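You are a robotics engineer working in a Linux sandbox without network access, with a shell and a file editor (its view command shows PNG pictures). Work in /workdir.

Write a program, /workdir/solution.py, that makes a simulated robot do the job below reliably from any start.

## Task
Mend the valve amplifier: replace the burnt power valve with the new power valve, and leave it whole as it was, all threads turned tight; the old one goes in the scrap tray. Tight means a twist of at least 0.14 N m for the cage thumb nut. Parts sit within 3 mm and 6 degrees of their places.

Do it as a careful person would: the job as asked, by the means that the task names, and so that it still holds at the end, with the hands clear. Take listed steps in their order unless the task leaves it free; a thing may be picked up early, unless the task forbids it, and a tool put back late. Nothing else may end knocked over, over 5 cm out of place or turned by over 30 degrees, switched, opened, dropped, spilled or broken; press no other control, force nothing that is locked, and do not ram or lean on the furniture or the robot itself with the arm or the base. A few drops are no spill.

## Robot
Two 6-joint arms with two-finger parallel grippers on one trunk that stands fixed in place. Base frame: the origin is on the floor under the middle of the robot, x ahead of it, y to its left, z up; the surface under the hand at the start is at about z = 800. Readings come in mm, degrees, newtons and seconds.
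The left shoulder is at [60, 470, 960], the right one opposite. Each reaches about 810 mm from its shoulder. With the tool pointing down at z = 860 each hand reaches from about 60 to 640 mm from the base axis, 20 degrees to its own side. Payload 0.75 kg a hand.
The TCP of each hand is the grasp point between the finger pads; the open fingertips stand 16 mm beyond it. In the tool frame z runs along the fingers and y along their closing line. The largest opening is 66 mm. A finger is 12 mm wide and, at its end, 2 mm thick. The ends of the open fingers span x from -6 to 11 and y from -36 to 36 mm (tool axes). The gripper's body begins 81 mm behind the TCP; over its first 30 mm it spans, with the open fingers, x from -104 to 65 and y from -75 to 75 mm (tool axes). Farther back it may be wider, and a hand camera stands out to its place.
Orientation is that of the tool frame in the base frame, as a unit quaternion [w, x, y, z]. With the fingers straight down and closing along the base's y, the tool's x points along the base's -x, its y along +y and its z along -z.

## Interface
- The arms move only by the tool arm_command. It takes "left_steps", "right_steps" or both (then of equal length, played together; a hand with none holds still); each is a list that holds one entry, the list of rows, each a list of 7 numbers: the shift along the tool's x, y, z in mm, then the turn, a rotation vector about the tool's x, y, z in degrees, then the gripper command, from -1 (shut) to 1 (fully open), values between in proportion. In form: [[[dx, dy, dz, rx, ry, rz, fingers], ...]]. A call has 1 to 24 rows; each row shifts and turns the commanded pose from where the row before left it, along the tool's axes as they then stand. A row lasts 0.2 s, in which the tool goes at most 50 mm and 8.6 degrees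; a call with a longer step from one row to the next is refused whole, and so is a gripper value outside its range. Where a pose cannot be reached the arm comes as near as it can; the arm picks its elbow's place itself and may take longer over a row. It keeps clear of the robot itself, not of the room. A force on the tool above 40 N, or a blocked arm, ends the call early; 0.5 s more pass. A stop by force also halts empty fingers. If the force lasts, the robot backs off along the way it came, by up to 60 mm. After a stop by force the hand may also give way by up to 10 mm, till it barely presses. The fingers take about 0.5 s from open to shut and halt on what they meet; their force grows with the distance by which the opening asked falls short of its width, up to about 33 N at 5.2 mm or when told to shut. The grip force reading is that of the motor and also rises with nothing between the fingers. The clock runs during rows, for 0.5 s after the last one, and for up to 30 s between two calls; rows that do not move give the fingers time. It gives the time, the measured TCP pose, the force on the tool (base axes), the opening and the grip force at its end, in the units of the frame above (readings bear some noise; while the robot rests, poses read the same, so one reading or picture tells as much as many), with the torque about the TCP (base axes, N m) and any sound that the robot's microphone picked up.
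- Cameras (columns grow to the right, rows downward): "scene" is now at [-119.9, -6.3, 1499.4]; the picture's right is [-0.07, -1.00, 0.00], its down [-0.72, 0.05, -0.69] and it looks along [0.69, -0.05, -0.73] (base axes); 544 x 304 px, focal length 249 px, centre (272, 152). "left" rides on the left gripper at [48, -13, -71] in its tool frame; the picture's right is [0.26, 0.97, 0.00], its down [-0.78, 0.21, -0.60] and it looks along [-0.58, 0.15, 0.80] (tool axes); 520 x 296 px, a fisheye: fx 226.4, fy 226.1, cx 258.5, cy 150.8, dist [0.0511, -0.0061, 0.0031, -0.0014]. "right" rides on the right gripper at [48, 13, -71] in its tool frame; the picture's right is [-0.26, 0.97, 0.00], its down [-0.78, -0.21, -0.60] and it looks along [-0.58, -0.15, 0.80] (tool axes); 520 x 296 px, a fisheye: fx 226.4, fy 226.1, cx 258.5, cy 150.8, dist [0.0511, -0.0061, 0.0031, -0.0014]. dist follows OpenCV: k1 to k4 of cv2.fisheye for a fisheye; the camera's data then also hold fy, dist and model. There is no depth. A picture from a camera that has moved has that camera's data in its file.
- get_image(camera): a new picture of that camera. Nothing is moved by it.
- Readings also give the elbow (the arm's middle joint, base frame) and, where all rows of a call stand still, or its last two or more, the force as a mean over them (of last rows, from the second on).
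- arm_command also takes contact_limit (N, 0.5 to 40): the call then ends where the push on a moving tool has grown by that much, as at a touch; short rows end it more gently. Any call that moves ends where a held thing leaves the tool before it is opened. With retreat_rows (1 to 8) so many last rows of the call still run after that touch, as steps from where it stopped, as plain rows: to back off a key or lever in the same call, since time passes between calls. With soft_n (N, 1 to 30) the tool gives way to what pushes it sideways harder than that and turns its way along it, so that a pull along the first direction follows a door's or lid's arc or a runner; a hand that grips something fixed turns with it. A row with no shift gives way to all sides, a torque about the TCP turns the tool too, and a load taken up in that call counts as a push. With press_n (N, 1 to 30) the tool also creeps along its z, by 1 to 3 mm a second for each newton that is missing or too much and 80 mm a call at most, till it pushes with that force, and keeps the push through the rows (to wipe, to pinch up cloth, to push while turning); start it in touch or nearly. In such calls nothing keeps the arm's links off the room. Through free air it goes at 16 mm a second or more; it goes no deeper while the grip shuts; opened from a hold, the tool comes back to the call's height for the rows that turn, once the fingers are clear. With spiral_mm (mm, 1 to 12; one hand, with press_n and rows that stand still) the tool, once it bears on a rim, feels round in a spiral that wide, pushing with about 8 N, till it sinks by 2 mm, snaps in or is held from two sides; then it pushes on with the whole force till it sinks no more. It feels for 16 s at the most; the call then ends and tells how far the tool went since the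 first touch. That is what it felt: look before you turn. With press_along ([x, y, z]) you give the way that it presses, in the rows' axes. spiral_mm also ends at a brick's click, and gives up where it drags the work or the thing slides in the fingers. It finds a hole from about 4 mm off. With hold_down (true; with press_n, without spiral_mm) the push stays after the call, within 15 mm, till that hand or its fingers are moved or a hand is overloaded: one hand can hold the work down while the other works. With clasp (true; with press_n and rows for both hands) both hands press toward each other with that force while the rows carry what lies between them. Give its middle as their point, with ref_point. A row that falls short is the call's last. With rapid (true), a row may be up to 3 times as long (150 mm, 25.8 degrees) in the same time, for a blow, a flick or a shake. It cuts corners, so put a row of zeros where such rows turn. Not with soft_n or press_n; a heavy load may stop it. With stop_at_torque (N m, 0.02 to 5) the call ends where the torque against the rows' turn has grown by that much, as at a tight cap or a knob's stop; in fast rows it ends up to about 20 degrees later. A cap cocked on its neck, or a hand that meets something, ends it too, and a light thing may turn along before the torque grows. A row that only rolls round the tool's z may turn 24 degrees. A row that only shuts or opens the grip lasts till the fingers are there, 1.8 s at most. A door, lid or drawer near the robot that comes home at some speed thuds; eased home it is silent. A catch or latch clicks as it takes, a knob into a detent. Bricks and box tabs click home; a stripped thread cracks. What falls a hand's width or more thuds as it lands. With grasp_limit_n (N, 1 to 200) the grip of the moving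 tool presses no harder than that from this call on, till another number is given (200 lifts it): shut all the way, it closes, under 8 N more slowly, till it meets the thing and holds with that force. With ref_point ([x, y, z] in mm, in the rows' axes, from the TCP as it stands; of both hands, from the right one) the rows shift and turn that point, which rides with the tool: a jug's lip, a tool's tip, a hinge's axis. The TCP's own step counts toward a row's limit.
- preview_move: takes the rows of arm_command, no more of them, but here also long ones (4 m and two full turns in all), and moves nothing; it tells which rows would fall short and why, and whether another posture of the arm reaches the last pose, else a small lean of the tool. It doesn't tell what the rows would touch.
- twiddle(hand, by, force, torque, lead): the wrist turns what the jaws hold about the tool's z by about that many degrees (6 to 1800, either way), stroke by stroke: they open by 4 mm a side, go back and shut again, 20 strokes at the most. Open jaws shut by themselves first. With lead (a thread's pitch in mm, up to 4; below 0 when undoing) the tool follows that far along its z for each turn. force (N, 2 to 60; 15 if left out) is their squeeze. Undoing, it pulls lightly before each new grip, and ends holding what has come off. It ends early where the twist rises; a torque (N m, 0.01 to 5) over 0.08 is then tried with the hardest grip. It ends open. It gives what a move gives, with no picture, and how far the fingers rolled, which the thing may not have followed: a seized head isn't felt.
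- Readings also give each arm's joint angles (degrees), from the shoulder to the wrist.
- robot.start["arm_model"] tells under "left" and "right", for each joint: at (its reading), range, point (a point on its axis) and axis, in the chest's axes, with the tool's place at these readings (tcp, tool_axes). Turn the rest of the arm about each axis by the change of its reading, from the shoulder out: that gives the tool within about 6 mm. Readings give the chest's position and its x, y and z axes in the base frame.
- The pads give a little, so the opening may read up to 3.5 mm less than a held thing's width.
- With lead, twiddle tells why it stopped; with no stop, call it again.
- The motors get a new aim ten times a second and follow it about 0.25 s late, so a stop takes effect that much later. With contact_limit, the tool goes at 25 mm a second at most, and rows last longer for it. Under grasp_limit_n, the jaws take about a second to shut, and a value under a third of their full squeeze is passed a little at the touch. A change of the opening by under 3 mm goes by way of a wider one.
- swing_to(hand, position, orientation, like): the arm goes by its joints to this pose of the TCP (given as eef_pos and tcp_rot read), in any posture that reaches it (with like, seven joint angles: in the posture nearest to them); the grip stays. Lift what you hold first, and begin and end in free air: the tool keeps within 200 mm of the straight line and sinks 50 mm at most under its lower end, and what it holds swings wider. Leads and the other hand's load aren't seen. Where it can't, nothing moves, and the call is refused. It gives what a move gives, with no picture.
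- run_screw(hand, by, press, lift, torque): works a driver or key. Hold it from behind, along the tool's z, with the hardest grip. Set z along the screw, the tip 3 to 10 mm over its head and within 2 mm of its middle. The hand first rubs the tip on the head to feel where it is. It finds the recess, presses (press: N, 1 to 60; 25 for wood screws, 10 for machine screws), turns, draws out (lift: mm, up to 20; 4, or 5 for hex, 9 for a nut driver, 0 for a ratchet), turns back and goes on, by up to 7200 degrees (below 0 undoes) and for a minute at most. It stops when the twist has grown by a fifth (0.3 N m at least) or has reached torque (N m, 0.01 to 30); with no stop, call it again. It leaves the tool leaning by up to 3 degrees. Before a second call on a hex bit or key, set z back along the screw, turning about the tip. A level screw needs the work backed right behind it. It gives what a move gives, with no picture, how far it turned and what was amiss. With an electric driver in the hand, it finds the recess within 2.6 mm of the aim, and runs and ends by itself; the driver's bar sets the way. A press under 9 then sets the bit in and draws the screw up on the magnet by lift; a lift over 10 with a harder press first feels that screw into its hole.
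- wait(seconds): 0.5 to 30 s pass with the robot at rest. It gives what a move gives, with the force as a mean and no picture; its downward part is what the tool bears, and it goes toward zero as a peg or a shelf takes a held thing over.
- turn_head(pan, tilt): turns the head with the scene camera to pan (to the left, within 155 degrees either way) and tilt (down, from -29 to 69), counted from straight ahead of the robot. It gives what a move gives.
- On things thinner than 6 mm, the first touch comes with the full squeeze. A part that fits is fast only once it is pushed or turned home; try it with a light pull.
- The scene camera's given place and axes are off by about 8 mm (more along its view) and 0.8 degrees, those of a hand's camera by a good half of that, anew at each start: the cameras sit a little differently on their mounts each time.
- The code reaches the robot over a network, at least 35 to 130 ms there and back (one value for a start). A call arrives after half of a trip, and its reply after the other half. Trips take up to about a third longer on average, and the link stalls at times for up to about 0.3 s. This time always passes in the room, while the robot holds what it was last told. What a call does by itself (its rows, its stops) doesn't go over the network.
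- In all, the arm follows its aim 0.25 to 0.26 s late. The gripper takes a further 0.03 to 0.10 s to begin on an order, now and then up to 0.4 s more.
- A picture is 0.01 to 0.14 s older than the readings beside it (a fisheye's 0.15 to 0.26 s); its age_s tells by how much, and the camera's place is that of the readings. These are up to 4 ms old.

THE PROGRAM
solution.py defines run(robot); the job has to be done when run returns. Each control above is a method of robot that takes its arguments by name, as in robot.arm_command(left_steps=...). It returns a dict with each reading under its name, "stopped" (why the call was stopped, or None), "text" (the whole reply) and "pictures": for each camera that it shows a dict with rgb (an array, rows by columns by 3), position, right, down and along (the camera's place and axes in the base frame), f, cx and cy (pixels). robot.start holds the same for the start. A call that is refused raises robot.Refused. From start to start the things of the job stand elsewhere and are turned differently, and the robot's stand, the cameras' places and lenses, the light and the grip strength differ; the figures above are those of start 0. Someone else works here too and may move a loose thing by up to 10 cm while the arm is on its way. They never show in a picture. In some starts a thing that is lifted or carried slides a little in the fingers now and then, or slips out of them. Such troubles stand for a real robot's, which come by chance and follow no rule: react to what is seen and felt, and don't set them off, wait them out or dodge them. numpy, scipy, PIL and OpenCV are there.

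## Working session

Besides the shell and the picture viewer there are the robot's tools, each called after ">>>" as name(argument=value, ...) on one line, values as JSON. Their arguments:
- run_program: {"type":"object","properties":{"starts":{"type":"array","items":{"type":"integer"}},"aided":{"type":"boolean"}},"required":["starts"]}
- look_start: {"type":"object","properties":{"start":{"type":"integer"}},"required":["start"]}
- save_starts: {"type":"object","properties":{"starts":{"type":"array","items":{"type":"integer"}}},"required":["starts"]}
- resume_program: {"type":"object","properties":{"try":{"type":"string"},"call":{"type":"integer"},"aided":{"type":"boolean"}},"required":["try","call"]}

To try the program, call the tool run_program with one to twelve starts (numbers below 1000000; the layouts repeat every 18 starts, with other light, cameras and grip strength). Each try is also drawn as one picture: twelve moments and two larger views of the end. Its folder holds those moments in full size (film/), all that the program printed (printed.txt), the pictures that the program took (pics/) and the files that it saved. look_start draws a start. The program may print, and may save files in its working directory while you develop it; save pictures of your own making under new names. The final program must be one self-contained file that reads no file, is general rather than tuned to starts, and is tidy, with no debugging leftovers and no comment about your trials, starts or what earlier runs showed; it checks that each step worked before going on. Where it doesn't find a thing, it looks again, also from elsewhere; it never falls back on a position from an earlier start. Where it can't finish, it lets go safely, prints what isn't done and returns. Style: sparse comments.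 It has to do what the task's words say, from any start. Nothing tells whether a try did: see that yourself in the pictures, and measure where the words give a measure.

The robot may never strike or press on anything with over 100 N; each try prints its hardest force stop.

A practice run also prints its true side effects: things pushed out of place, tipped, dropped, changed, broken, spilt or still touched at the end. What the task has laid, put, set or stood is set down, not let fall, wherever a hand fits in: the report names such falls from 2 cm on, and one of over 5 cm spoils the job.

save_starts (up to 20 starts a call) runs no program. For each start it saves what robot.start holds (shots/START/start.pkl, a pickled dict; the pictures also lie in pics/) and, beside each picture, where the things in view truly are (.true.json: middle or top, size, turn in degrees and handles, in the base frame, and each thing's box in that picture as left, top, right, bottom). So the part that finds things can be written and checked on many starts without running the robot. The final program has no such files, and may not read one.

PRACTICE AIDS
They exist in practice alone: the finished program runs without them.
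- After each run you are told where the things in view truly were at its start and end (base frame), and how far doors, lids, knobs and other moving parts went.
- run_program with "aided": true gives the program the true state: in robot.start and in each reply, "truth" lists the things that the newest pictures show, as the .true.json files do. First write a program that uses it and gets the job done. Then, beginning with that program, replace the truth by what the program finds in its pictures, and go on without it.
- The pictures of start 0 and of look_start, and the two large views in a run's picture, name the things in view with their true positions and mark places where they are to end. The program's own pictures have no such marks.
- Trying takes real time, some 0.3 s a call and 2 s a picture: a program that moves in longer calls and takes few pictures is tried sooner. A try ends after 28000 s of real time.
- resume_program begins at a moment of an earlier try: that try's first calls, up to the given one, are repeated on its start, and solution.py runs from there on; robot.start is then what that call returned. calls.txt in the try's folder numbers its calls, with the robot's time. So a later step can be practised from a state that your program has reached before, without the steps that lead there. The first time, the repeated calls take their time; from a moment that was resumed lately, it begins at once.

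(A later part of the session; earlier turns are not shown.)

```bash
cd /workdir && cat src/e_arm.py src/f_bench.py
```

```text
class Trouble(Exception):
    """Something went wrong that is worth another try."""


class Lost(Exception):
    """The job can't be finished."""


def quaternion(R):
    return [float(v) for v in np.roll(Rotation.from_matrix(R).as_quat(), 1)]


def apart(A, B):
    return np.linalg.norm(A[:3, 3] - B[:3, 3]), angle(A[:3, :3].T @ B[:3, :3])


class Arm:
    """Moves one hand in the amplifier's frame, and learns from its camera where the hand truly is."""

    def __init__(self, robot, side):
        self.robot, self.side = robot, side
        self.kin = Kinematics(robot.start["arm_model"][side], np.array(robot.start["chest position"]))
        self.read(robot.start)
        self.nominal_mount = inv(self.kin.forward(self.q)) @ View(robot.start["pictures"][side]).T
        self.nominal_stand = np.eye(4)
        # Unknown errors: the joints' zeros, the robot's stand and the camera's mount.
        self.errors = np.zeros(18)
        self.cov = block_diag(np.diag(np.square([0.7, 1, 1, 1.5, 1.5, 2.5])), spread((12, 12, 4), (0.2, 0.2, 2)), spread(5, 0.5))
        self.seen_at, self.ready = self.q, False
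        # Each joint rests at its command plus sag, less the friction band in the way that it last moved.
        self.sag, self.band = np.array([0, 0.2, 0.2, 0, 0, 0]), np.array([0.13, 1.0, 0.38, 0.17, 0.2, 0.25])
        self.command, self.jaws = self.kin.forward(self.q), 1.0
        self.home = self.kin.inverse(pose((215, np.sign(self.kin.shoulder[1]) * 370, 1120), DOWN))

    def read(self, reply):
        get = lambda name: np.array(reply[f"{self.side}_{name}"])
        T = pose(get("eef_pos"), Rotation.from_quat(np.roll(get("tcp_rot"), -1)).as_matrix())
        coarse = get("joint angles")[[0, 1, 3, 4, 5, 6]]
        fine = self.kin.inverse(T, coarse)
        self.q = coarse if fine is None or np.abs(fine - coarse).max() > 2 else fine
        self.force, self.torque, self.opening = get("wrist_force"), get("torque"), float(get("opening"))
        self.reply = reply

    def stand(self, errors):
        return twist(errors[6:12], EZ * DECK) @ self.nominal_stand

    def mount(self, errors):
        return twist(errors[12:], self.nominal_mount[:3, 3]) @ self.nominal_mount

    def place(self, q, errors=None):
        errors = self.errors if errors is None else errors
        return self.stand(errors) @ self.kin.forward(q + errors[:6])

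    @property
    def tool(self):
        return self.place(self.q)

    @property
    def out(self):
        return np.abs(self.q - self.home)[:3].max() > 5

    def joints(self, T, near=None):
        zero = self.errors[:6]
        q = self.kin.inverse(inv(self.stand(self.errors)) @ T, None if near is None else near + zero)
        return None if q is None else q - zero

    def margin(self, T):
        return self.kin.margin(self.joints(T))

    def swing(self, q):
        """Goes by the joints, after which the commanded pose is known exactly."""
        T = self.kin.forward(q)
        self.read(self.robot.swing_to(hand=self.side, position=T[:3, 3].tolist(), orientation=quaternion(T[:3, :3]),
                                      like=np.insert(q, 2, 0.0).tolist()))
        self.command = T

    def settle(self):
        self.read(self.robot.wait(seconds=0.5))
        if self.command is None:
            self.swing(self.q - self.sag)

    def send(self, commands, jaws=None, **options):
        """Plays commanded poses as rows."""
        rows, at = [], self.command
        for T, grip in zip(commands, jaws or [self.jaws] * len(commands)):
            mm, degrees = apart(at, T)
            roll = mm < 1e-3 and at[:3, 2] @ T[:3, 2] > 1 - 1e-10
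            count = max(1, int(np.ceil(max(mm / 48, degrees / (23 if roll else 8.3)))))
            for P in [blend(at, T, (i + 1) / count) for i in range(count)]:
                D = inv(at) @ P
                rows.append((np.r_[D[:3, 3], np.degrees(log(D[:3, :3])), grip].round(4).tolist(), P))
                at = P
        for k in range(0, len(rows), 24):
            part = rows[k:k + 24]
            self.read(self.robot.arm_command(**{self.side + "_steps": [[row for row, _ in part]]}, **options))
            self.command, self.jaws = part[-1][1], part[-1][0][6]
            if self.reply["stopped"] or "out of reach" in self.reply["text"]:
                self.command = None
                raise Trouble(f"the {self.side} hand was stopped: {self.reply['stopped'] or 'out of reach'}")

    def follow(self, path, free=True):
        """Follows joint angles, leading each joint by its friction."""
        way, last, commands = np.zeros(6), self.q, []
        for q in path:
            way, last = np.clip(way + (q - last) / 0.06, -1, 1), q
            lead = q - self.sag + way * self.band
            commands.append(self.kin.forward(lead))
        relaxed = [self.kin.forward(last - self.sag)] if free else []
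        self.send(commands + commands[-1:] + relaxed)
        if free:
            miss = np.clip(self.q - last, -1.5, 1.5)
            self.sag = self.sag + 0.6 * miss * np.abs(way)
            self.band = np.clip(self.band - 0.2 * miss * way, 0.05, 2.0)

    def line(self, goal, step=25.0):
        start, q, path = self.tool, self.q, []
        mm, degrees = apart(start, goal)
        count = max(1, int(np.ceil(max(mm / step, degrees / 6))))
        for t in np.r_[0.3, 1:count, count - 0.3, count] / count if count > 1 else (0.3, 0.7, 1):
            q = self.joints(blend(start, goal, t), q)
            if self.kin.margin(q) < min(0, self.kin.margin(self.q) - 1):
                raise Trouble(f"the {self.side} arm can't reach there")
            path.append(q)
        return path

    def move(self, goal, step=25.0, within=None):
        """Goes straight through free air, and on request corrects until it is within so many mm."""
        self.follow(self.line(goal, step))
        for _ in range(10 if within else 0):
            if max(apart(self.tool, goal)) < within:
                break
            self.follow(self.line(goal)[-1:])

    def grip(self, opening, **options):
        self.send([self.command] * 2, [float(np.clip(opening / 33 - 1, -1, 1))] * 2, **options)

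    def lean_on(self, goal, step=4.0):
        """Heads for a goal that may lie a little beyond a touch."""
        self.follow(self.line(goal, step), free=False)

    def picture(self):
        return View(self.robot.get_image(camera=self.side)["pictures"][self.side])

    def sight(self, camera, view, solids, others, cov, moves=None):
        """A Kalman update of the errors, where camera(errors) is the view's pose in the frame of the solids."""
        C = view.T = camera(self.errors)
        eye, J = C[:3, 3], np.zeros((6, 18))
        for i in range(18):
            D = camera(self.errors + 1e-4 * np.eye(18)[i]) @ inv(C)
            J[:, i] = np.r_[apply(D, eye) - eye, log(D[:3, :3])] / 1e-4
        S = J @ cov @ J.T + spread(0.15, 0.05)
        start = None if moves is None else best_move(view, solids, others, lattice(*moves, C[:3, :3]), eye, 3.5)[0]
        found = fit([(view, others)], solids, np.eye(4), eye, S, (8, 8, 5, 3, 2.5) if moves else (6, 4, 3, 2.5), start)
        K = cov @ J.T @ np.linalg.inv(S)
        return found, self.errors - K @ np.r_[apply(found.T, eye) - eye, log(found.T[:3, :3])], cov - K @ (S - found.cov) @ K.T

    def find_fingers(self):
        """The open fingers show where the camera sits on the hand."""
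        moves = (10.5, 10.5, 15, 0, 0, 0), (1.5, 1.5, 3, 1, 1, 1)
        found, errors, cov = self.sight(self.mount, self.picture(), fingers(self.opening), [], self.cov, moves)
        if found.count > 80 and found.share > 0.55:
            self.errors, self.cov, self.found = errors, cov, found
            return True
        return False

    def look(self, known, hiding=(), held=()):
        """A picture whose pose is corrected by the known solids in it."""
        moved = np.abs(self.q - self.seen_at)
        self.cov[:6, :6] += np.diag(min(0.012 * moved[1:5].sum(), 0.25) ** 2 * np.array([0.3, 0.5, 0.5, 1, 1, 0.5]))
        self.cov[6:12, 6:12] += spread((0.4, 0.4, 0.02), (0.005, 0.005, 0.2))
        self.seen_at, view = self.q, self.picture()
        camera = lambda errors: self.place(self.q, errors) @ self.mount(errors)
        hand = fingers(self.opening) + list(held)
        others = list(hiding) + placed(hand, self.tool)
        found, errors, cov = self.sight(camera, view, known, others, self.cov)
        view.sure = self.ready and found.count >= 40 and found.share >= 0.4
        if not self.ready or (found.share < 0.6 and found.total > 70):
            doubt = self.cov + block_diag(np.eye(6), spread((5, 5, 2), (0.1, 0.1, 2)), np.zeros((6, 6)))
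            wide = self.sight(camera, view, known, others, doubt, ((0, 0, 0, 8, 8, 6), (1, 1, 1, 0.8, 0.8, 2)))
            if wide[0].count >= (70 if self.ready else 130) and wide[0].share > max(0.55, self.ready * (found.share + 0.15)):
                (found, errors, cov), view.sure = wide, True
        if view.sure:
            view.T = inv(found.T) @ view.T
            self.errors, self.cov, self.ready = errors, cov, True
        self.found = found
        view.tool = view.T @ inv(self.mount(self.errors))
        view.hand = placed(fingers(self.opening), view.tool)
        return view


class Thing:
    """A loose thing: it stands at T, or rides in an arm's hand at held, or has yet to be found."""

    def __init__(self, name, shape, T=None):
        self.name, self.shape, self.T = name, shape, T
        self.shell = shell(shape.hulls, 8)
        self.centre = shape.solids[0].points.mean(0)
        self.arm = self.held = None
        self.last_seen, self.missed = np.array((20, -170, BOARD)), []


class Obstacles:
    def __init__(self, solids):
        self.planes = np.vstack([s.planes for s in solids]).astype(np.float32)
        self.starts = np.cumsum([0] + [len(s.planes) for s in solids[:-1]])

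    def distance(self, points):
        heights = self.planes[:, :3] @ points.T.astype(np.float32) + self.planes[:, 3:]
        return np.maximum.reduceat(heights, self.starts).min(0)

    def room(self, arm, q, opening, load=None, extra=0.0):
        """The least gap round the hand, its load and the forearm, as a share of the gap that is needed there."""
        T, joints, _ = arm.kin.frames(q + arm.errors[:6])
        hand = np.vstack([PALM, JAWS + np.outer(np.sign(JAWS[:, 1]), EY) * (opening / 2 - 10)])
        needed = 1.2 + 0.08 * (TIP - hand[:, 2])
        if load is not None:
            hand, needed = np.vstack([hand, load]), np.r_[needed, np.full(len(load), 3.0)]
        points = apply(arm.stand(arm.errors), np.vstack([apply(T, hand), np.linspace(joints[2], joints[3], 8)]))
        gaps = self.distance(points)
        gaps[:len(PALM)] = np.minimum(gaps[:len(PALM)], np.maximum(points[:len(PALM), 2] - CLUTTER[1], CLUTTER[0] - points[:len(PALM), 0]))
        return (gaps / (np.r_[needed, np.full(8, 60)] + extra)).min()


class Bench:
    """What stands where, and how the hands get about among it. One hand is out at a time."""

    def __init__(self, robot):
        self.robot = robot
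        self.arms = [Arm(robot, side) for side in SIDES]
        self.things = []

    def hulls(self, but=None):
        return [s for t in self.things if t.T is not None and t is not but for s in placed(t.shape.hulls, t.T)]

    def obstacles(self, but=None):
        return Obstacles(WALLS + self.hulls(but))

    def scenery(self, view, but=None):
        held = [s for t in self.things if t.arm and t is not but for s in placed(t.shape.hulls, t.arm.tool @ t.held)]
        return GROUND + [MAT, HOLDER] + AMPLIFIER + FITTINGS + self.hulls(but) + view.hand + held

    def load(self, arm):
        return next((apply(t.held, t.shell) for t in self.things if t.arm is arm), None)

    def route(self, arm, q):
        """A way by the joints, with the shoulder lifted on the way by as much as it takes."""
        obstacles, load = self.obstacles(), self.load(arm)
        room = lambda joints, extra=0: obstacles.room(arm, joints, arm.opening, load, extra)
        least = min(1.0, room(arm.q) - 0.1, room(q) - 0.1)
        t = np.linspace(0, 1, 41)[:, None]
        for lift in (0, 3, 6, 10, 14, 19, 25, 32, 40):
            path = arm.q + (3 - 2 * t) * t * t * (q - arm.q) - lift * np.sqrt(np.abs(np.sin(np.pi * t))) * np.eye(6)[1]
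            poses = [arm.kin.forward(p) for p in path]
            along = np.r_[0, np.cumsum([np.hypot(*np.multiply(apart(A, B), (1, 4.5))) for A, B in zip(poses, poses[1:])])]
            extra = np.minimum(0.2 * np.minimum(along, along[-1] - along), 15)
            if all(room(p, e) >= least for p, e in zip(path, extra)):
                count = int(along[-1] / 33) + 2
                marks = np.r_[0.3, 1:count, count - 0.3, count] / count * along[-1]
                return np.array([np.interp(marks, along, column) for column in path.T]).T
        raise Trouble(f"there is no free way for the {arm.side} hand")

    def park(self, arm):
        if arm.out:
            arm.follow(self.route(arm, arm.home))

    def bring(self, arm, T):
        for other in self.arms:
            if other is not arm:
                self.park(other)
        arm.follow(self.route(arm, arm.joints(T)))

    def above(self, arm, T):
        """The lowest pose straight over T where the hand and its load are clear of everything."""
        obstacles, load, best = self.obstacles(), self.load(arm), T
        for height in range(10, 160, 5):
            q = arm.joints(raised(T, height))
            if arm.kin.margin(q) < 0:
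                break
            best = raised(T, height)
            if min(obstacles.room(arm, q, opening, load, 7) for opening in (0, arm.opening)) >= 1:
                break
        return best

    def withdraw(self, arm):
        arm.move(self.above(arm, arm.tool), 10)

    def look(self, arm):
        held = [s for t in self.things if t.arm is arm for s in placed(t.shape.hulls, t.held)]
        return arm.look(AMPLIFIER, GROUND + [MAT] + FITTINGS + self.hulls(), held)

    def vantage(self, point, distance, arms=None, unlike=(), but=None):
        """Brings a camera to see a point from the handiest side that differs from the given directions."""
        obstacles, screens, options = self.obstacles(), self.obstacles(but), []
        for arm, yaw, tilt in itertools.product(arms or self.arms, range(0, 360, 20), (-25, -10, 5, 20)):
            R = rot(EZ, yaw) @ rot(EY, -tilt) @ DOWN
            along = R @ arm.nominal_mount[:3, 2]
            T = pose(point - distance * along - R @ arm.nominal_mount[:3, 3], R)
            q = arm.joints(T)
            if arm.kin.margin(q) > 4 and obstacles.room(arm, q, 66, self.load(arm), 15) > 1:
                hidden = screens.distance(point - np.outer(np.arange(25, distance, 10), along)).min() < 10
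                alike = sum(max(along @ d - 0.75, 0) for d in unlike)
                busy = any(other.out for other in self.arms if other is not arm) + 9 * (self.load(arm) is not None)
                options.append((np.abs(q - arm.q).sum() / 300 + abs(tilt) / 40 + 4 * hidden + 12 * alike + busy, arm, T))
        if not options:
            if distance > 600:
                raise Trouble("no camera can get a view there")
            return self.vantage(point, distance + 40, arms, unlike, but)
        _, arm, T = min(options, key=lambda option: option[0])
        self.bring(arm, T)
        if self.load(arm) is None and arm.opening < 60:
            arm.grip(66)
        return arm

    def peek(self, point, distance, **options):
        return self.look(self.vantage(np.array(point, float), distance, **options))

    def candidates(self, thing, view):
        others, obstacles = self.scenery(view, thing), self.obstacles(thing)
        return [(score, T) for score, T in sightings(view, thing.shape, others)
                if score > 0.25 and -140 < T[0, 3] < 330 and obstacles.distance(apply(T, thing.shell)).min() > -9]

    def confirm(self, thing, point):
        """Takes two close looks at a sighting, and keeps the pose that best suits both."""
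        distance, views, poses = 110 + np.ptp(thing.shell, axis=0).max() * 0.8, [], []
        for _ in range(2):
            views.append(self.peek(point, distance, unlike=[v.T[:3, 2] for v in views]))
            poses += [T for _, T in self.candidates(thing, views[-1]) if np.linalg.norm(apply(T, thing.centre) - point) < 40]
            if not poses:
                return False
            point = apply(poses[0], thing.centre)

        def judge(T):
            scores = []
            for view in views:
                others = self.scenery(view, thing)
                T = refine(view, thing.shape, T, others, 2).T
                scores.append(resemblance(view, placed(thing.shape.solids, T), others))
            return (max(scores) + np.mean(scores)) / 2, T

        score, T = max(map(judge, poses), key=lambda verdict: verdict[0])
        if score > 0.47:
            thing.T = T
        return score > 0.47

    def find(self, thing):
        """Searches outward from where the thing was last seen, and then again from other sides."""
        thing.T, seen = None, {}
        points = sorted(SEARCH + [tuple(thing.last_seen)], key=lambda p: np.linalg.norm(p - thing.last_seen))
        for _ in range(3):
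            rejected = []
            for point in points:
                view = self.peek(point, 280, unlike=seen.setdefault(point, []))
                seen[point].append(view.T[:3, 2])
                for score, T in self.candidates(thing, view):
                    spot = apply(T, thing.centre)
                    if score > 0.33 and all(np.linalg.norm(spot - other) > 30 for other in rejected):
                        if self.confirm(thing, spot):
                            return
                        rejected.append(spot)
        raise Lost(f"the {thing.name} can't be found")

    def bare(self, view, points):
        """The share of these points on the bench that show bare wood, or None if the view misses them."""
        eye, pixels = view.T[:3, 3], view.project(points)
        reach = np.linalg.norm(points - eye, axis=1)
        front = np.min([s.hit(eye, (points - eye) / reach[:, None]) for s in self.scenery(view)], 0)
        clear = view.shows(pixels) & (front > reach - 15)
        wood = likeness(sample(view.tone, pixels[:, None])[:, 0] - view.cast, *np.float32(COLOURS["wood"]))
        return wood[clear].mean() if clear.mean() > 0.6 else None
```

```bash
cd /workdir && cat src/g_hands.py src/h_job.py src/x_log.py
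```

```text
class Hands(Bench):
    """Picks things up and puts them down, always straight up and down."""

    def effort(self, arm, T, opening, obstacles, rise):
        """How awkward a pose of the tool is; infinite if it is out of reach or blocked."""
        q = arm.joints(T)
        margin = arm.kin.margin(q)
        if margin > 1:
            margin = min(margin, arm.margin(raised(T, rise)))
        room = obstacles.room(arm, q, opening) if margin > 1 else 0
        return np.inf if room < 1 else 4 / margin + 1 / room

    def best_goal(self, thing, arm, grip, goals, obstacles):
        shape = thing.shape
        costs = [cost + self.effort(arm, T @ grip, shape.width + 10, obstacles, shape.rise) for T, cost in goals]
        return min(costs), goals[int(np.argmin(costs))][0]

    def plan(self, thing, goals, turns=None):
        """The arm and the pose on the thing that best suit both taking it and giving it to one of the goals."""
        shape, obstacles, best = thing.shape, self.obstacles(thing), (np.inf, None, None, None)
        for (grip, cost), arm in itertools.product(sorted(shape.grips, key=lambda g: g[1]), self.arms):
            cost += 0.2 * (not arm.out)
            if cost > best[0]:
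                continue
            takes = [thing.T @ spin(turn) @ grip for turn in turns or shape.turns]
            costs = [cost + self.effort(arm, T, shape.width + 14, obstacles, shape.rise) +
                     sum(apart(T, other)[1] < 25 for other in thing.missed) for T in takes]
            if min(costs) < best[0]:
                total = min(costs) + self.best_goal(thing, arm, grip, goals, obstacles)[0]
                if total < best[0]:
                    best = total, arm, grip, takes[int(np.argmin(costs))] @ inv(grip)
        return best

    def check(self, thing, arm, mm=3.0):
        """Looks at a standing thing and follows a small move of it."""
        view = self.look(arm)
        others, centre = self.scenery(view, thing), apply(thing.T, thing.centre)
        moves = lattice((2 * mm, 2 * mm, 0, 0, 0, 0), (1,) * 6)
        nudge = best_move(view, placed(thing.shape.solids, thing.T), others, moves, centre)[0]
        found = refine(view, thing.shape, nudge @ thing.T, others, mm)
        if found.share < 0.35 or found.count < 12:
            thing.T, thing.last_seen = None, centre
            raise Trouble(f"the {thing.name} is not where it was")
        thing.T = found.T

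    def check_held(self, thing):
        """Looks at how the thing now sits between the fingers."""
        arm = thing.arm
        view = self.look(arm)
        if abs(arm.opening - thing.shape.width) > 4:
            raise Trouble(f"the {thing.name} has slipped from the fingers")
        T, R, pads = view.tool @ thing.held, view.tool[:3, :3], apply(view.tool, (PAD, 0, 8))
        others = self.scenery(view, thing)
        moves = lattice((5, 0, 5, 0, 10, 0), (1, 1, 1, 1, 1, 1), R)
        start = best_move(view, placed(thing.shape.solids, T), others, moves, pads)[0] @ T
        found = fit([(view, others)], thing.shape.solids, T, pads, spread((3, 0.4, 3), (0.7, 5, 0.7), R), (5, 4, 3, 2.5), start)
        if found.share > 0.35 and found.count >= 12:
            thing.held = inv(view.tool) @ found.T

    def reach(self, thing, arm, grip):
        """Brings the open fingers round the thing, looking at it on the way."""
        planned = thing.T
        arm.grip(thing.shape.width + 15)
        self.bring(arm, self.above(arm, thing.T @ grip))
        for height, within in ((12, None), (0, 0.8), (0, 0.6)):
            self.check(thing, arm)
            if height and (np.array(apart(planned, thing.T)) > (8, 12)).any():
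                raise Trouble(f"the {thing.name} has moved")
            arm.move(raised(thing.T @ grip, height), 8, within)

    def close(self, thing, arm, grip):
        arm.grip(0, grasp_limit_n=thing.shape.force)
        if abs(arm.opening - thing.shape.width) > 4:
            thing.missed.append(thing.T @ grip)
            arm.grip(thing.shape.width + 15)
            raise Trouble(f"the fingers did not get a proper hold of the {thing.name}")
        thing.T, thing.arm, thing.held, thing.missed = None, arm, inv(grip), []

    def pick(self, thing, goals):
        if thing.T is None:
            self.find(thing)
        cost, arm, grip, T = self.plan(thing, goals)
        if cost == np.inf:
            raise Lost(f"the {thing.name} is out of reach")
        thing.T = T
        self.reach(thing, arm, grip)
        self.close(thing, arm, grip)
        arm.lean_on(raised(arm.tool, 12), 3)
        self.withdraw(arm)

    def lower(self, thing, goal, height):
        """Lets the thing down till it bears; returns how high over the goal that was."""
        arm = thing.arm
        for h in np.arange(height - 4, -6, -2.0):
            arm.lean_on(raised(goal, h) @ inv(thing.held))
            left = (arm.tool @ thing.held)[2, 3] - goal[2, 3]
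            if arm.force[2] > 5.5 and left > h + 0.5:
                break
        return left

    def release(self, thing):
        arm = thing.arm
        thing.T, thing.arm = arm.tool @ thing.held, None
        arm.grip(thing.shape.width + 10)

    def put(self, thing, goals, entry=0.0):
        """Sets the thing down, or so many mm deep into its place; where it catches, tries a little to the side."""
        arm = thing.arm
        self.check_held(thing)
        cost, goal = self.best_goal(thing, arm, inv(thing.held), goals, self.obstacles())
        if cost == np.inf:
            raise Trouble(f"the {thing.name} can't be put there as it is held")
        self.bring(arm, self.above(arm, goal @ inv(thing.held)))
        self.check_held(thing)
        for x, y in OFFSETS if entry else OFFSETS[:1]:
            aim = pose((x, y, 0)) @ goal
            arm.move(raised(aim, entry + 6) @ inv(thing.held), 8, 1.0)
            self.check_held(thing)
            arm.move(raised(aim, entry + 4) @ inv(thing.held), 4, 0.5 if entry else 1.0)
            if self.lower(thing, aim, entry + 4) < (entry / 2.5 or 9):
                self.release(thing)
                thing.T = goal if entry else thing.T
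                return arm
        raise Trouble(f"the {thing.name} does not go into its place")


def turned(T, turns=ROUND, cost=0.0):
    return [(T @ spin(turn), cost) for turn in turns]


class Job(Hands):
    def __init__(self, robot):
        super().__init__(robot)
        self.cage = Thing("cage", CAGE, pose(EZ * DECK))
        self.nuts = [Thing("thumb nut", NUT, pose((0, y, FOOT))) for y in STUDS]
        self.valves = [Thing("power valve", VALVE, pose((0, y, SEAT))) for y in SOCKETS]
        self.tray, self.new = Thing("scrap tray", TRAY), Thing("new valve", VALVE)
        self.things = [self.cage, self.tray, self.new] + self.nuts + self.valves
        self.old = self.socket = None

    def steps(self):
        nuts = list(zip(self.nuts, STUDS))
        return ([("find the amplifier", self.locate), ("find the scrap tray", partial(self.find, self.tray)),
                 ("find the new valve", partial(self.find, self.new))] +
                [("take a thumb nut off", partial(self.unscrew, *nut)) for nut in nuts] +
                [("lift the cage off", self.park_cage), ("tell which valve is burnt", self.tell_valves),
                 ("put the burnt valve in the tray", self.scrap), ("fit the new valve", self.fit_valve),
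                 ("put the cage back", self.fit_cage)] +
                [("screw a thumb nut on tight", partial(self.screw, *nut)) for nut in nuts])

    def locate(self):
        for arm in self.arms:
            arm.swing(arm.home)
            for roll in (0, 40, -40, 80):
                arm.swing(arm.home + roll * np.eye(6)[5])
                if arm.find_fingers():
                    break
            else:
                raise Lost(f"the {arm.side} camera doesn't show the fingers")
        for pan, tilt in ((5, 50), (25, 55), (-20, 55), (0, 40), (0, 62)):
            self.robot.turn_head(pan=pan, tilt=tilt)
            view = View(self.robot.get_image(camera="scene")["pictures"]["scene"])
            found = [T for score, T in sightings(view, WHOLE, [], lambda point: BENCH) if score > 0.25 and T[0, 0] > 0.3]
            if found:
                break
        else:
            raise Lost("the amplifier is not in sight")
        for arm in self.arms:
            arm.nominal_stand = inv(found[0])
        for arm in self.arms:
            views = []
            while sum(view.sure for view in views) < 2:
                if len(views) > 6:
                    raise Lost(f"the {arm.side} camera doesn't recognise the amplifier")
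                self.vantage(np.array((15, 0, DECK)), 270, [arm], [view.T[:3, 2] for view in views], self.cage)
                views.append(arm.look(WHOLE.solids, GROUND))

    def move(self, thing, goals, entry=0.0):
        if thing.arm is None:
            self.pick(thing, goals)
        arm = self.put(thing, goals, entry)
        self.withdraw(arm)
        return arm

    def stud(self, y, rise):
        """A nut on its stud, turned so that the hand's camera and motor keep clear of the cage."""
        return pose((0, y, FOOT + rise), rot(EZ, -90 * np.sign(y)))

    def centre_on(self, nut, arm, y, expected):
        """Measures how far a nut stands over the cage's foot, and sets the fingers round it."""
        view, T = self.look(arm), self.stud(y, expected)
        found = fit([(view, self.scenery(view, nut))], NUT.solids, T, T[:3, 3], spread((0.6, 0.6, 3), 0.1), (6, 4, 3, 2.5))
        if found.share < 0.35:
            nut.T, nut.last_seen = None, T[:3, 3]
            raise Trouble("the thumb nut is not on its stud")
        nut.T = found.T
        arm.move(nut.T @ NUT.grips[0][0], 5, 0.7)
        return nut.T[2, 3] - FOOT

    def strokes(self, arm, way, count):
        """Turns a nut with a light pinch, which gives the wrist's small errors room."""
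        loose, tight = 27 / 33 - 1, 17 / 33 - 1
        turns = [-16] + [-16, -15.7, 0, 15.7, 16, 15.8, 0, -15.8] * count + [0] * 4
        turns[-6:-4] = 8, 0.1
        jaws = [loose] + ([loose] + [tight] * 4 + [loose] * 3) * count + [loose] * 4
        arm.send([arm.command @ spin(way * turn) for turn in turns], jaws, grasp_limit_n=200)

    def comes_off(self, nut, arm):
        grip = NUT.grips[0][0]
        arm.grip(0)
        start = arm.tool
        for height in (3, 6):
            arm.lean_on(raised(start, height))
            if arm.force[2] < -6:
                arm.lean_on(start)
                arm.grip(27)
                return False
        self.close(nut, arm, grip)
        self.withdraw(arm)
        return True

    def on_stud(self, nut, y):
        return nut.T is not None and np.hypot(nut.T[0, 3], nut.T[1, 3] - y) < 3 and nut.T[2, 3] < FOOT + 7

    def reach_stud(self, nut, y):
        nut.T = self.stud(y, nut.T[2, 3] - FOOT)
        cost, arm, grip, _ = self.plan(nut, [(nut.T, 0)], [0])
        if cost == np.inf:
            raise Lost("a thumb nut is out of reach")
        self.reach(nut, arm, grip)
        return arm

    def unscrew(self, nut, y):
        if nut.T is None and nut.arm is None:
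            self.find(nut)
        if self.on_stud(nut, y):
            arm = self.reach_stud(nut, y)
            rise = self.centre_on(nut, arm, y, nut.T[2, 3] - FOOT)
            for _ in range(20):
                if rise > 4 and self.comes_off(nut, arm):
                    break
                count = 12 if rise < 3.8 else 4
                self.strokes(arm, -1, count)
                rise = self.centre_on(nut, arm, y, rise + 0.06 * count)
            else:
                raise Trouble("the thumb nut does not come off")
        spots = [(self.stud(y, 0), x, cost) for x, cost in ((36, 0), (58, 0.5), (-30, 1))]
        self.move(nut, [goal for T, x, cost in spots for goal in turned(pose((x, 0, DECK - FOOT)) @ T, (0, 20, -20), cost)])

    def screw(self, nut, y):
        if self.on_stud(nut, y):
            arm = self.reach_stud(nut, y)
        else:
            goal = self.stud(y, 4.4)
            if nut.arm is None:
                self.pick(nut, [(goal, 0)])
            arm = self.put(nut, [(goal, 0)])
        rise = self.centre_on(nut, arm, y, nut.T[2, 3] - FOOT)
        for _ in range(20):
            if rise < 0.8 and self.tighten(arm):
                self.centre_on(nut, arm, y, 0)
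                self.withdraw(arm)
                return
            count = int(np.clip(rise / 0.06 - 2, 3, 12))
            self.strokes(arm, 1, count)
            rise = self.centre_on(nut, arm, y, max(rise - 0.06 * count, 0))
        raise Trouble("the thumb nut does not get tight")

    def tighten(self, arm):
        """A few strokes with the full grip, till the twist is well over what is asked."""
        middle = arm.command
        for _ in range(3):
            arm.send([middle @ spin(-16)] * 2)
            rest = arm.torque[2]
            arm.grip(0)
            for turn in (-6, 2, 9, 16):
                arm.send([middle @ spin(turn)] * 2)
                twist = arm.torque[2] - rest
                if twist > TIGHT:
                    break
            arm.grip(27)
            arm.send([middle] * 2)
            if twist > TIGHT:
                return True
        return False

    def free_spots(self, thing, spots):
        """The goals among these that leave a good gap to the other loose things."""
        loose = Obstacles([HOLDER] + self.hulls(thing))
        gaps = [loose.distance(apply(T, thing.shell)).min() for T in spots]
        return [(T, 30 / gap) for T, gap in zip(spots, gaps) if gap > 15]

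    def park_cage(self):
        spots = [pose((5, y, BOARD), rot(EZ, yaw)) for y in (180, 205, 230) for yaw in (90, -90)]
        spots += [pose((x, y, BENCH), rot(EZ, yaw)) for x, y in ((0, -340), (0, -390), (0, -440)) for yaw in (90, -90)]
        self.check(self.cage, self.move(self.cage, self.free_spots(self.cage, spots)))

    def tell_valves(self):
        seen = []
        for _ in range(4):
            view = self.peek((0, 0, SEAT + 60), 200, unlike=seen)
            seen.append(view.T[:3, 2])
            domes = [apply(valve.T, ring(5, 76)) for valve in self.valves]
            white = [likeness(sample(view.tone, view.project(p)[:, None]) - view.cast, *np.float32(COLOURS["white"])).mean() for p in domes]
            if view.sure and abs(white[0] - white[1]) > 0.4:
                self.old = self.valves[int(np.argmax(white))]
                self.old.name, self.old.shape, self.socket = "burnt valve", BURNT, self.old.T
                return
        raise Lost("neither valve looks burnt")

    def scrap(self):
        if self.tray.T is None:
            self.find(self.tray)
        elif self.old.arm is None:
            self.check(self.tray, self.vantage(apply(self.tray.T, self.tray.centre), 220, but=self.tray))
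        lying = [raised(self.tray.T, 4) @ spin(yaw + end) @ VALVE.rests[1] for yaw in (0, 20, -20) for end in (0, 180)]
        self.move(self.old, [goal for T in lying for goal in turned(T)])

    def fit_valve(self):
        self.check(self.new, self.move(self.new, turned(self.socket), 11), 1)

    def fit_cage(self):
        self.move(self.cage, [(pose(EZ * DECK), 0)], 9.2)

    def recover(self):
        """Takes stock of the hands after a trouble, and lifts them clear."""
        for arm in self.arms:
            if arm.out:
                arm.settle()
                for thing in self.things:
                    if thing.arm is arm and abs(arm.opening - thing.shape.width) > 4:
                        thing.arm, thing.last_seen = None, apply(arm.tool @ thing.held, thing.centre)
                        thing.last_seen[2] = level(thing.last_seen) + 15
                self.withdraw(arm)

    def attempt(self, step):
        for left in reversed(range(8)):
            try:
                if left < 7:
                    self.recover()
                return step()
            except (Trouble, self.robot.Refused) as trouble:
                print("trouble:", trouble)
                if not left:
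                    raise Lost(trouble)

    def leave(self):
        self.recover()
        for arm in self.arms:
            self.park(arm)


def run(robot):
    job = Job(robot)
    steps = job.steps()
    try:
        while steps:
            job.attempt(steps[0][1])
            steps.pop(0)
    except Lost as reason:
        print(f"Giving up, as {reason}. Not done: {'; '.join(name for name, _ in steps)}.")
    job.attempt(job.leave)


import os, pickle, traceback, time
np.set_printoptions(precision=2, suppress=True, linewidth=200)
LOG = []
STATE = {}
def snapshot():
    return pickle.dumps({k: {a: b for a, b in vars(o).items() if a not in ('robot', 'reply', 'kin', 'found', 'arms')} for k, o in LIVE.items()})
def restore(k, o):
    vars(o).update(pickle.loads(pickle.load(open('/workdir/runs/%s/state.pkl' % RESUME[0], 'rb'))[RESUME[1]])[k])
_init = Arm.__init__
def init(self, robot, side):
    if RESUME:
        now = robot.start; robot.start = pickle.load(open('/workdir/runs/%s/log.pkl' % RESUME[0], 'rb'))['start']
        _init(self, robot, side); FIRST.append(robot.start); robot.start = now
        if os.path.exists('/workdir/runs/%s/state.pkl' % RESUME[0]): restore(side, self)
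    else:
        _init(self, robot, side)
    LIVE[side] = self
Arm.__init__ = init
LIVE = {}
FIRST = []
OUT = open("notes.txt", "w")
def note(*a):
    print(*a, file=OUT, flush=True)
def truth(r, name):
    t = r['truth']; t = t['things'] if isinstance(t, dict) else t
    return [x for x in t if x['name'] == name and 'centre' in x]
class Proxy:
    def __init__(s, robot):
        s._r = robot; s.start = robot.start; s.Refused = robot.Refused; s.n = RESUME[1] if RESUME else 0
    def __getattr__(s, name):
        def call(**kw):
            STATE[s.n] = snapshot()
            r = getattr(s._r, name)(**kw); s.n += 1
            LOG.append(dict(kind='call', n=s.n, name=name, kw=kw, r=r))
            if r.get('stopped'): note('  [%d] STOPPED' % s.n, r['stopped'])
            return r
        return call
_look = Arm.look
def look(self, *a, **k):
    v = _look(self, *a, **k)
    LOG.append(dict(kind='look', n=self.robot.n, side=self.side, T=v.T, tool=self.tool, mount=self.mount(self.errors), errors=self.errors.copy(), opening=self.opening, sure=v.sure, stand=self.stand(self.errors), q=self.q))
    note('  [%d] look' % self.robot.n, self.side, v.sure, v.sure and (self.found.count, round(self.found.share, 2), self.found.T[:3, :3] @ self.tool[:3, 3] + self.found.T[:3, 3] - self.tool[:3, 3]))
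    return v
Arm.look = look
_run = run
def run(robot):
    p = Proxy(robot)
    try:
        _run(p)
    except Exception:
        note(traceback.format_exc()); print(traceback.format_exc()[-600:])
    finally:
        note('calls', p.n, 'cpu', time.process_time(), 'clock', max(e['r'].get('clock') or 0 for e in LOG if e['kind'] == 'call'))
        STATE[p.n] = snapshot(); pickle.dump(STATE, open('state.pkl', 'wb'))
        pickle.dump(dict(start=FIRST[0] if FIRST else robot.start, log=LOG), open('log.pkl', 'wb'))
```

```bash
cd /workdir && cat dev.py plantest.py replay.py; ls runs | tail -20; cat src/x_survey.py
```

```text
import pickle,numpy as np,cv2
from PIL import Image
np.set_printoptions(precision=2,suppress=True,linewidth=200)
def load(run):
    return pickle.load(open(f'/workdir/runs/{run}/log.pkl','rb'))
def pics(run,tag=None,side=None):
    return [e for e in load(run)['log'] if e['kind']=='pic' and (tag is None or e['tag'].startswith(tag)) and (side is None or e['cam']==side)]
def sheet(ims,out,cols=2,s=1.0,labels=None):
    ims=[cv2.resize(i,None,fx=s,fy=s,interpolation=cv2.INTER_CUBIC) if s!=1 else i.copy() for i in ims]
    h,w=max(i.shape[0] for i in ims),max(i.shape[1] for i in ims)
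    W=np.zeros((h*((len(ims)+cols-1)//cols),w*cols,3),np.uint8)
    for k,i in enumerate(ims):
        i=np.ascontiguousarray(i if i.ndim==3 else np.dstack([i]*3))
        cv2.putText(i,str(labels[k] if labels else k),(3,14),0,0.45,(0,255,255),1)
        W[(k//cols)*h:(k//cols)*h+i.shape[0],(k%cols)*w:(k%cols)*w+i.shape[1]]=i
    Image.fromarray(W).save('/workdir/tmp/'+out)
def grid(im,s,box=None,step=20,gamma=1.0):
    l,t,r,b=box or (0,0,im.shape[1],im.shape[0])
    im=(255*(np.asarray(im,float)/255)**gamma).astype(np.uint8)
    o=cv2.resize(im[t:b,l:r],None,fx=s,fy=s,interpolation=cv2.INTER_CUBIC)
    for x in range(-(-l//step)*step,r,step):
        cv2.putText(o,str(x),(int((x-l+.5)*s)-10,o.shape[0]-4),0,0.35,(0,255,255),1)
        for y in range(-(-t//step)*step,b,step): cv2.circle(o,(int((x-l+.5)*s),int((y-t+.5)*s)),1,(0,255,255),-1)
    for y in range(-(-t//step)*step,b,step): cv2.putText(o,str(y),(2,int((y-t+.5)*s)+4),0,0.35,(0,255,255),1)
    return o
def overlay(g,view,solids,others=[],s=3,span=3,gamma=0.7,box=None):
    im=(255*(view.rgb/255)**gamma).astype(np.uint8)
    o=cv2.resize(im,None,fx=s,fy=s,interpolation=cv2.INTER_CUBIC)
    e=g['visible_edges'](view,solids,others)
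    if len(e.points):
        off,q=g['find_edges'](view,e,span)
        for p,a,b in zip(view.project(e.points),off,q):
            c=(0,255,0) if b>0.2 and abs(a)<1 else (255,160,0) if b>0.2 else (255,0,255)
            cv2.circle(o,(int(((p[0]+.5)*s-.5)*8),int(((p[1]+.5)*s-.5)*8)),8,c,-1,cv2.LINE_AA,3)
    if box is not None:
        l,t,r,b=[int(x*s) for x in box]; o=o[max(t,0):b,max(l,0):r]
    return o
def src(*names):
    return ''.join(open(f'/workdir/src/{n}.py').read() for n in names)
def calls(run): return [e for e in load(run)['log'] if e['kind']=='call']
def images(run,lo=0,hi=10**9,cam=None):
    return [(e['n'],e['kw']['camera'],e['r']['pictures'][e['kw']['camera']]) for e in calls(run) if e['name']=='get_image' and lo<=e['n']<=hi and cam in(None,e['kw']['camera'])]
def shots(run,ns,cols=3,s=1.0,box=None,gamma=0.8,out='a.png'):
    I={n:p['rgb'] for n,c,p in images(run)}
    ns=[n for n in ns if n in I]
    f=lambda i:(255*(i/255.)**gamma).astype(np.uint8)
    sheet([f(I[n] if box is None else I[n][box[1]:box[3],box[0]:box[2]]) for n in ns],out,cols,s,ns)
def looks(g,run):
    L=load(run)['log']; I={e['n']:e['r']['pictures'][e['kw']['camera']] for e in L if e['kind']=='call' and e['name']=='get_image'}
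    out={}
    for e in L:
        if e['kind']=='look':
            v=g['View'](I[e['n']]); v.T=e['T']; v.e=e; v.tool=e['T']@g['inv'](e['mount']); v.hand=g['placed'](g['fingers'](e['opening']),v.tool); out[e['n']]=v
    return out
def rect(g,v,O,u,w,size,s=6,step=10,gamma=0.6):
    """picture rectified on the plane O + a*u (right) + b*w (up)"""
    a=(np.arange(int(size[0]*s))+.5)/s-size[0]/2; b=size[1]/2-(np.arange(int(size[1]*s))+.5)/s
    P=np.array(O,float)+a[None,:,None]*np.array(u,float)+b[:,None,None]*np.array(w,float)
    px=v.project(P); im=g['sample'](v.rgb,px)*v.shows(px)[...,None]; im=np.ascontiguousarray((255*(im/255)**gamma).astype(np.uint8))
    for k in np.arange(-(size[0]//2//step)*step,size[0]/2,step):
        for j in np.arange(-(size[1]//2//step)*step,size[1]/2,step):
            cv2.circle(im,(int((k+size[0]/2)*s),int((size[1]/2-j)*s)),2 if k==0 or j==0 else 1,(255,0,0) if k==0 and j==0 else (0,255,255),-1)
    return im
def views(g,run):
    """every hand picture of a run, posed by the arm's state just after it"""
    D=load(run); S=pickle.load(open(f'/workdir/runs/{run}/state.pkl','rb')); out={}
    L={e['n']:e for e in D['log'] if e['kind']=='look'}
    class R: start=D['start']
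    arms={s:g['Arm'](R,s) for s in g['SIDES']}
    for e in D['log']:
        if e['kind']=='call' and e['name']=='get_image' and e['kw']['camera']!='scene' and e['n'] in S:
            s=e['kw']['camera']; a=arms[s]; vars(a).update(pickle.loads(S[e['n']])[s])
            v=g['View'](e['r']['pictures'][s]); v.mount=a.mount(a.errors); v.T=L[e['n']]['T'] if e['n'] in L else a.tool@v.mount
            v.tool=v.T@g['inv'](v.mount); v.opening=a.opening; v.hand=g['placed'](g['fingers'](a.opening),v.tool); v.truth=e['r'].get('truth'); v.side=s; v.n=e['n']; v.stand=a.stand(a.errors)
            out[e['n']]=v
    return out
from dev import *
import json,time,sys
from multiprocessing import Pool
exec(src('a_base','b_cam','c_fit','d_things','e_arm','f_bench','g_hands','h_job'))
AX={8:(-18,103),9:(117,92),12:(81,92)}
def setup(s):
    class R: start=pickle.load(open(f'shots/{s}/start.pkl','rb'))
    A=[t for c in ('scene','left','right') for t in json.load(open(f'shots/{s}/pics/000_{c}.true.json'))['things']]
    c=np.array([t['centre'] for t in A if t['name']=='valve cage'][0])*(1,1,0)
    j=Job(R)
    for a in j.arms: a.nominal_stand=pose(-c); a.q=a.home
    tv=[t for t in A if t['name']=='power valve' and np.hypot(*(t['centre']-c)[:2])>40][0]
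    tt=[t for t in A if t['name']=='scrap tray' and 'top' in t][0]
    j.tray.T=pose(np.array(tt['top'])-c-(0,0,4),rot(EZ,tt['yaw']))
    j.new.T=pose(tv['centre']-c,rot(EZ,tv['yaw'])@rot(EX,tv['tilt']) if s not in AX else rot(EZ,AX[s][0])@rot(EY,AX[s][1]))@pose((0,0,-39.5))
    if tv['tilt']>45:
        z=j.new.T[:3,2]; y=unit(np.cross(EZ,z)); j.new.T[:3,:3]=np.c_[np.cross(y,z),y,z]
    return j,c
def desc(j,th,goals,turns=None):
    cost,arm,grip,T=j.plan(th,goals,turns)
    if cost==np.inf: return 'NONE',None
    g=j.best_goal(th,arm,grip,goals,j.obstacles(th))[1]
    lean=np.degrees(np.arctan2(-grip[2,0],-grip[2,2]))
    return f'{arm.side[0]}{lean:.0f}/{cost:.1f}',g
def one(s):
    j,c=setup(s); o=[f'{s} {c[:2]}']; t0=time.time()
    for nut,y in zip(j.nuts,STUDS):
        nut.T=j.stud(y,0); o.append(desc(j,nut,[(nut.T,0)],[0])[0]); nut.T=pose((36,y,DECK))
    G=[]; j.move=lambda th,goals,e=0:G.append(goals); j.check=lambda *a:0; j.vantage=lambda *a,**k:0
    j.park_cage(); d,g=desc(j,j.cage,G[-1]); o+=['cage',d,str(g[:2,3])]; j.cage.T=g
    j.old=j.valves[0]; j.socket=j.old.T; j.scrap(); d,g=desc(j,j.old,G[-1]); o+=['old',d]; j.old.T=g
    j.fit_valve(); d,g=desc(j,j.new,G[-1]); o+=['new',d]; j.new.T=j.socket
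    j.fit_cage(); o+=['back',desc(j,j.cage,G[-1])[0],'%.0fs'%(time.time()-t0)]
    return ' '.join(o)
if __name__=='__main__': print('\n'.join(Pool(2).map(one,range(18))))
from dev import *
import sys
exec(src('a_base','b_cam','c_fit','d_things','e_arm','f_bench'))
G=globals()
def tr(r,name):
    t=r['truth']; t=t['things'] if isinstance(t,dict) else t
    return [x for x in t if x['name']==name and 'centre' in x]
def replay(run,verbose=True,full=99):
    D=load(run); L={e['n']:e for e in D['log'] if e['kind']=='look'}
    class R:
        start=D['start']
        def get_image(s,camera): return s.r
    r=R(); arms={s:Arm(r,s) for s in SIDES}
    c=np.array(tr(D['start'],'valve cage')[0]['centre']); c[2]=0
    for a in arms.values(): a.nominal_stand=pose(-c)
    top=placed(CAGE.hulls,pose((0,0,DECK)))+[s for y in STUDS for s in placed(NUT.solids,pose((0,y,FOOT)))]
    out={}; line=[]; k={s:0 for s in SIDES}
    for e in D['log']:
        if e['kind']!='call': continue
        if e['name']!='get_image':
            if 'left_eef_pos' in e['r']:
                for a in arms.values(): a.read(e['r'])
            continue
        if e['kw']['camera']=='scene': continue
        a=arms[e['kw']['camera']]; r.r=e['r']
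        if e['n'] not in L: a.find_fingers(); continue
        T0=a.tool; k[a.side]+=1
        v=a.look(AMPLIFIER+[MAT]+top,GROUND+FITTINGS) if k[a.side]<=full else a.look(AMPLIFIER,GROUND+FITTINGS+[MAT]+top)
        v.c0=c; v.truth=e['r'].get('truth'); v.top=top; out[e['n']]=v
        line.append(f"{e['n']}{a.side[0]}{'' if v.sure else '!'} {a.found.count}/{a.found.share:.2f} d{np.linalg.norm(a.tool[:3,3]-T0[:3,3]):.1f}")
    if verbose: print(run,' | '.join(line))
    return out
if __name__=='__main__':
    S={n:[] for n in NAMES}; ALL={}
    for s in (1,4,6,8,9,12,13,17):
        ALL[s]=V=replay(f'016_start{s}')
    pickle.dump({s:{n:vars(v) for n,v in V.items() if not [vars(v).pop(k) for k in ('hand','top')] is None} for s,V in ALL.items()},open('tmp/views016.pkl','wb'))
006_start0
007_start0
008_start0
009_start0
009_start1
009_start3
010_start0
011_start0
012_start0
013_start0
014_start0
015_start0
016_start1
016_start12
016_start13
016_start17
016_start4
016_start6
016_start8
016_start9
RESUME = None
def true_pose(t, c, shape):
    centre = np.array(t['centre']) - c
    R = rot(EZ, t['yaw']) @ rot(EY, t['tilt'])
    return pose(centre, R) @ pose((0, 0, -t['size'][2] / 2))
def run(robot):
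    b = Bench(robot)
    c = np.array(truth(robot.start, 'valve cage')[0]['centre']); c[2] = 0
    for a in b.arms:
        a.nominal_stand = pose(-c); a.swing(a.q)
    cage = Thing('cage', CAGE, pose((0, 0, DECK)))
    b.things = [cage] + [Thing('nut', NUT, pose((0, y, FOOT))) for y in STUDS]
    for a in b.arms:
        b.park(a); note(a.side, 'fingers', a.find_fingers(), a.errors[12:15], np.degrees(a.errors[15:]), a.found.share, a.found.count)
    robot.turn_head(pan=0, tilt=48); r = robot.get_image(camera='scene')
    vs = [t for t in truth(r, 'power valve') + truth(robot.start, 'power valve') if np.hypot(*(np.array(t['centre']) - c)[:2]) > 40]
    for a in b.arms:
        v = b.peek(np.array((20, 0, DECK)), 270, [a]); b.peek(np.array((20, 0, DECK)), 270, [a], [v.T[:3, 2]])
    for p in ((0, -200), (150, -170), (-90, -50), (-60, 150), (160, 60)):
        note('peek', p); b.peek(np.array(p + (815,)), 290)
    t = truth(r, 'scrap tray')[0]; p = np.array(t['centre']) - c
    v = b.peek(p, 200); note('tray')
    if vs:
        p = np.array(vs[0]['centre']) - c; note('valve', p, vs[0]); b.things.append(Thing('v', VALVE, true_pose(vs[0], c, VALVE))); seen = []
        for d in (190, 150, 150):
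            v = b.peek(p, d, None, seen, b.things[-1:]); seen.append(v.T[:3, 2])
    robot.turn_head(pan=150, tilt=-20)
```

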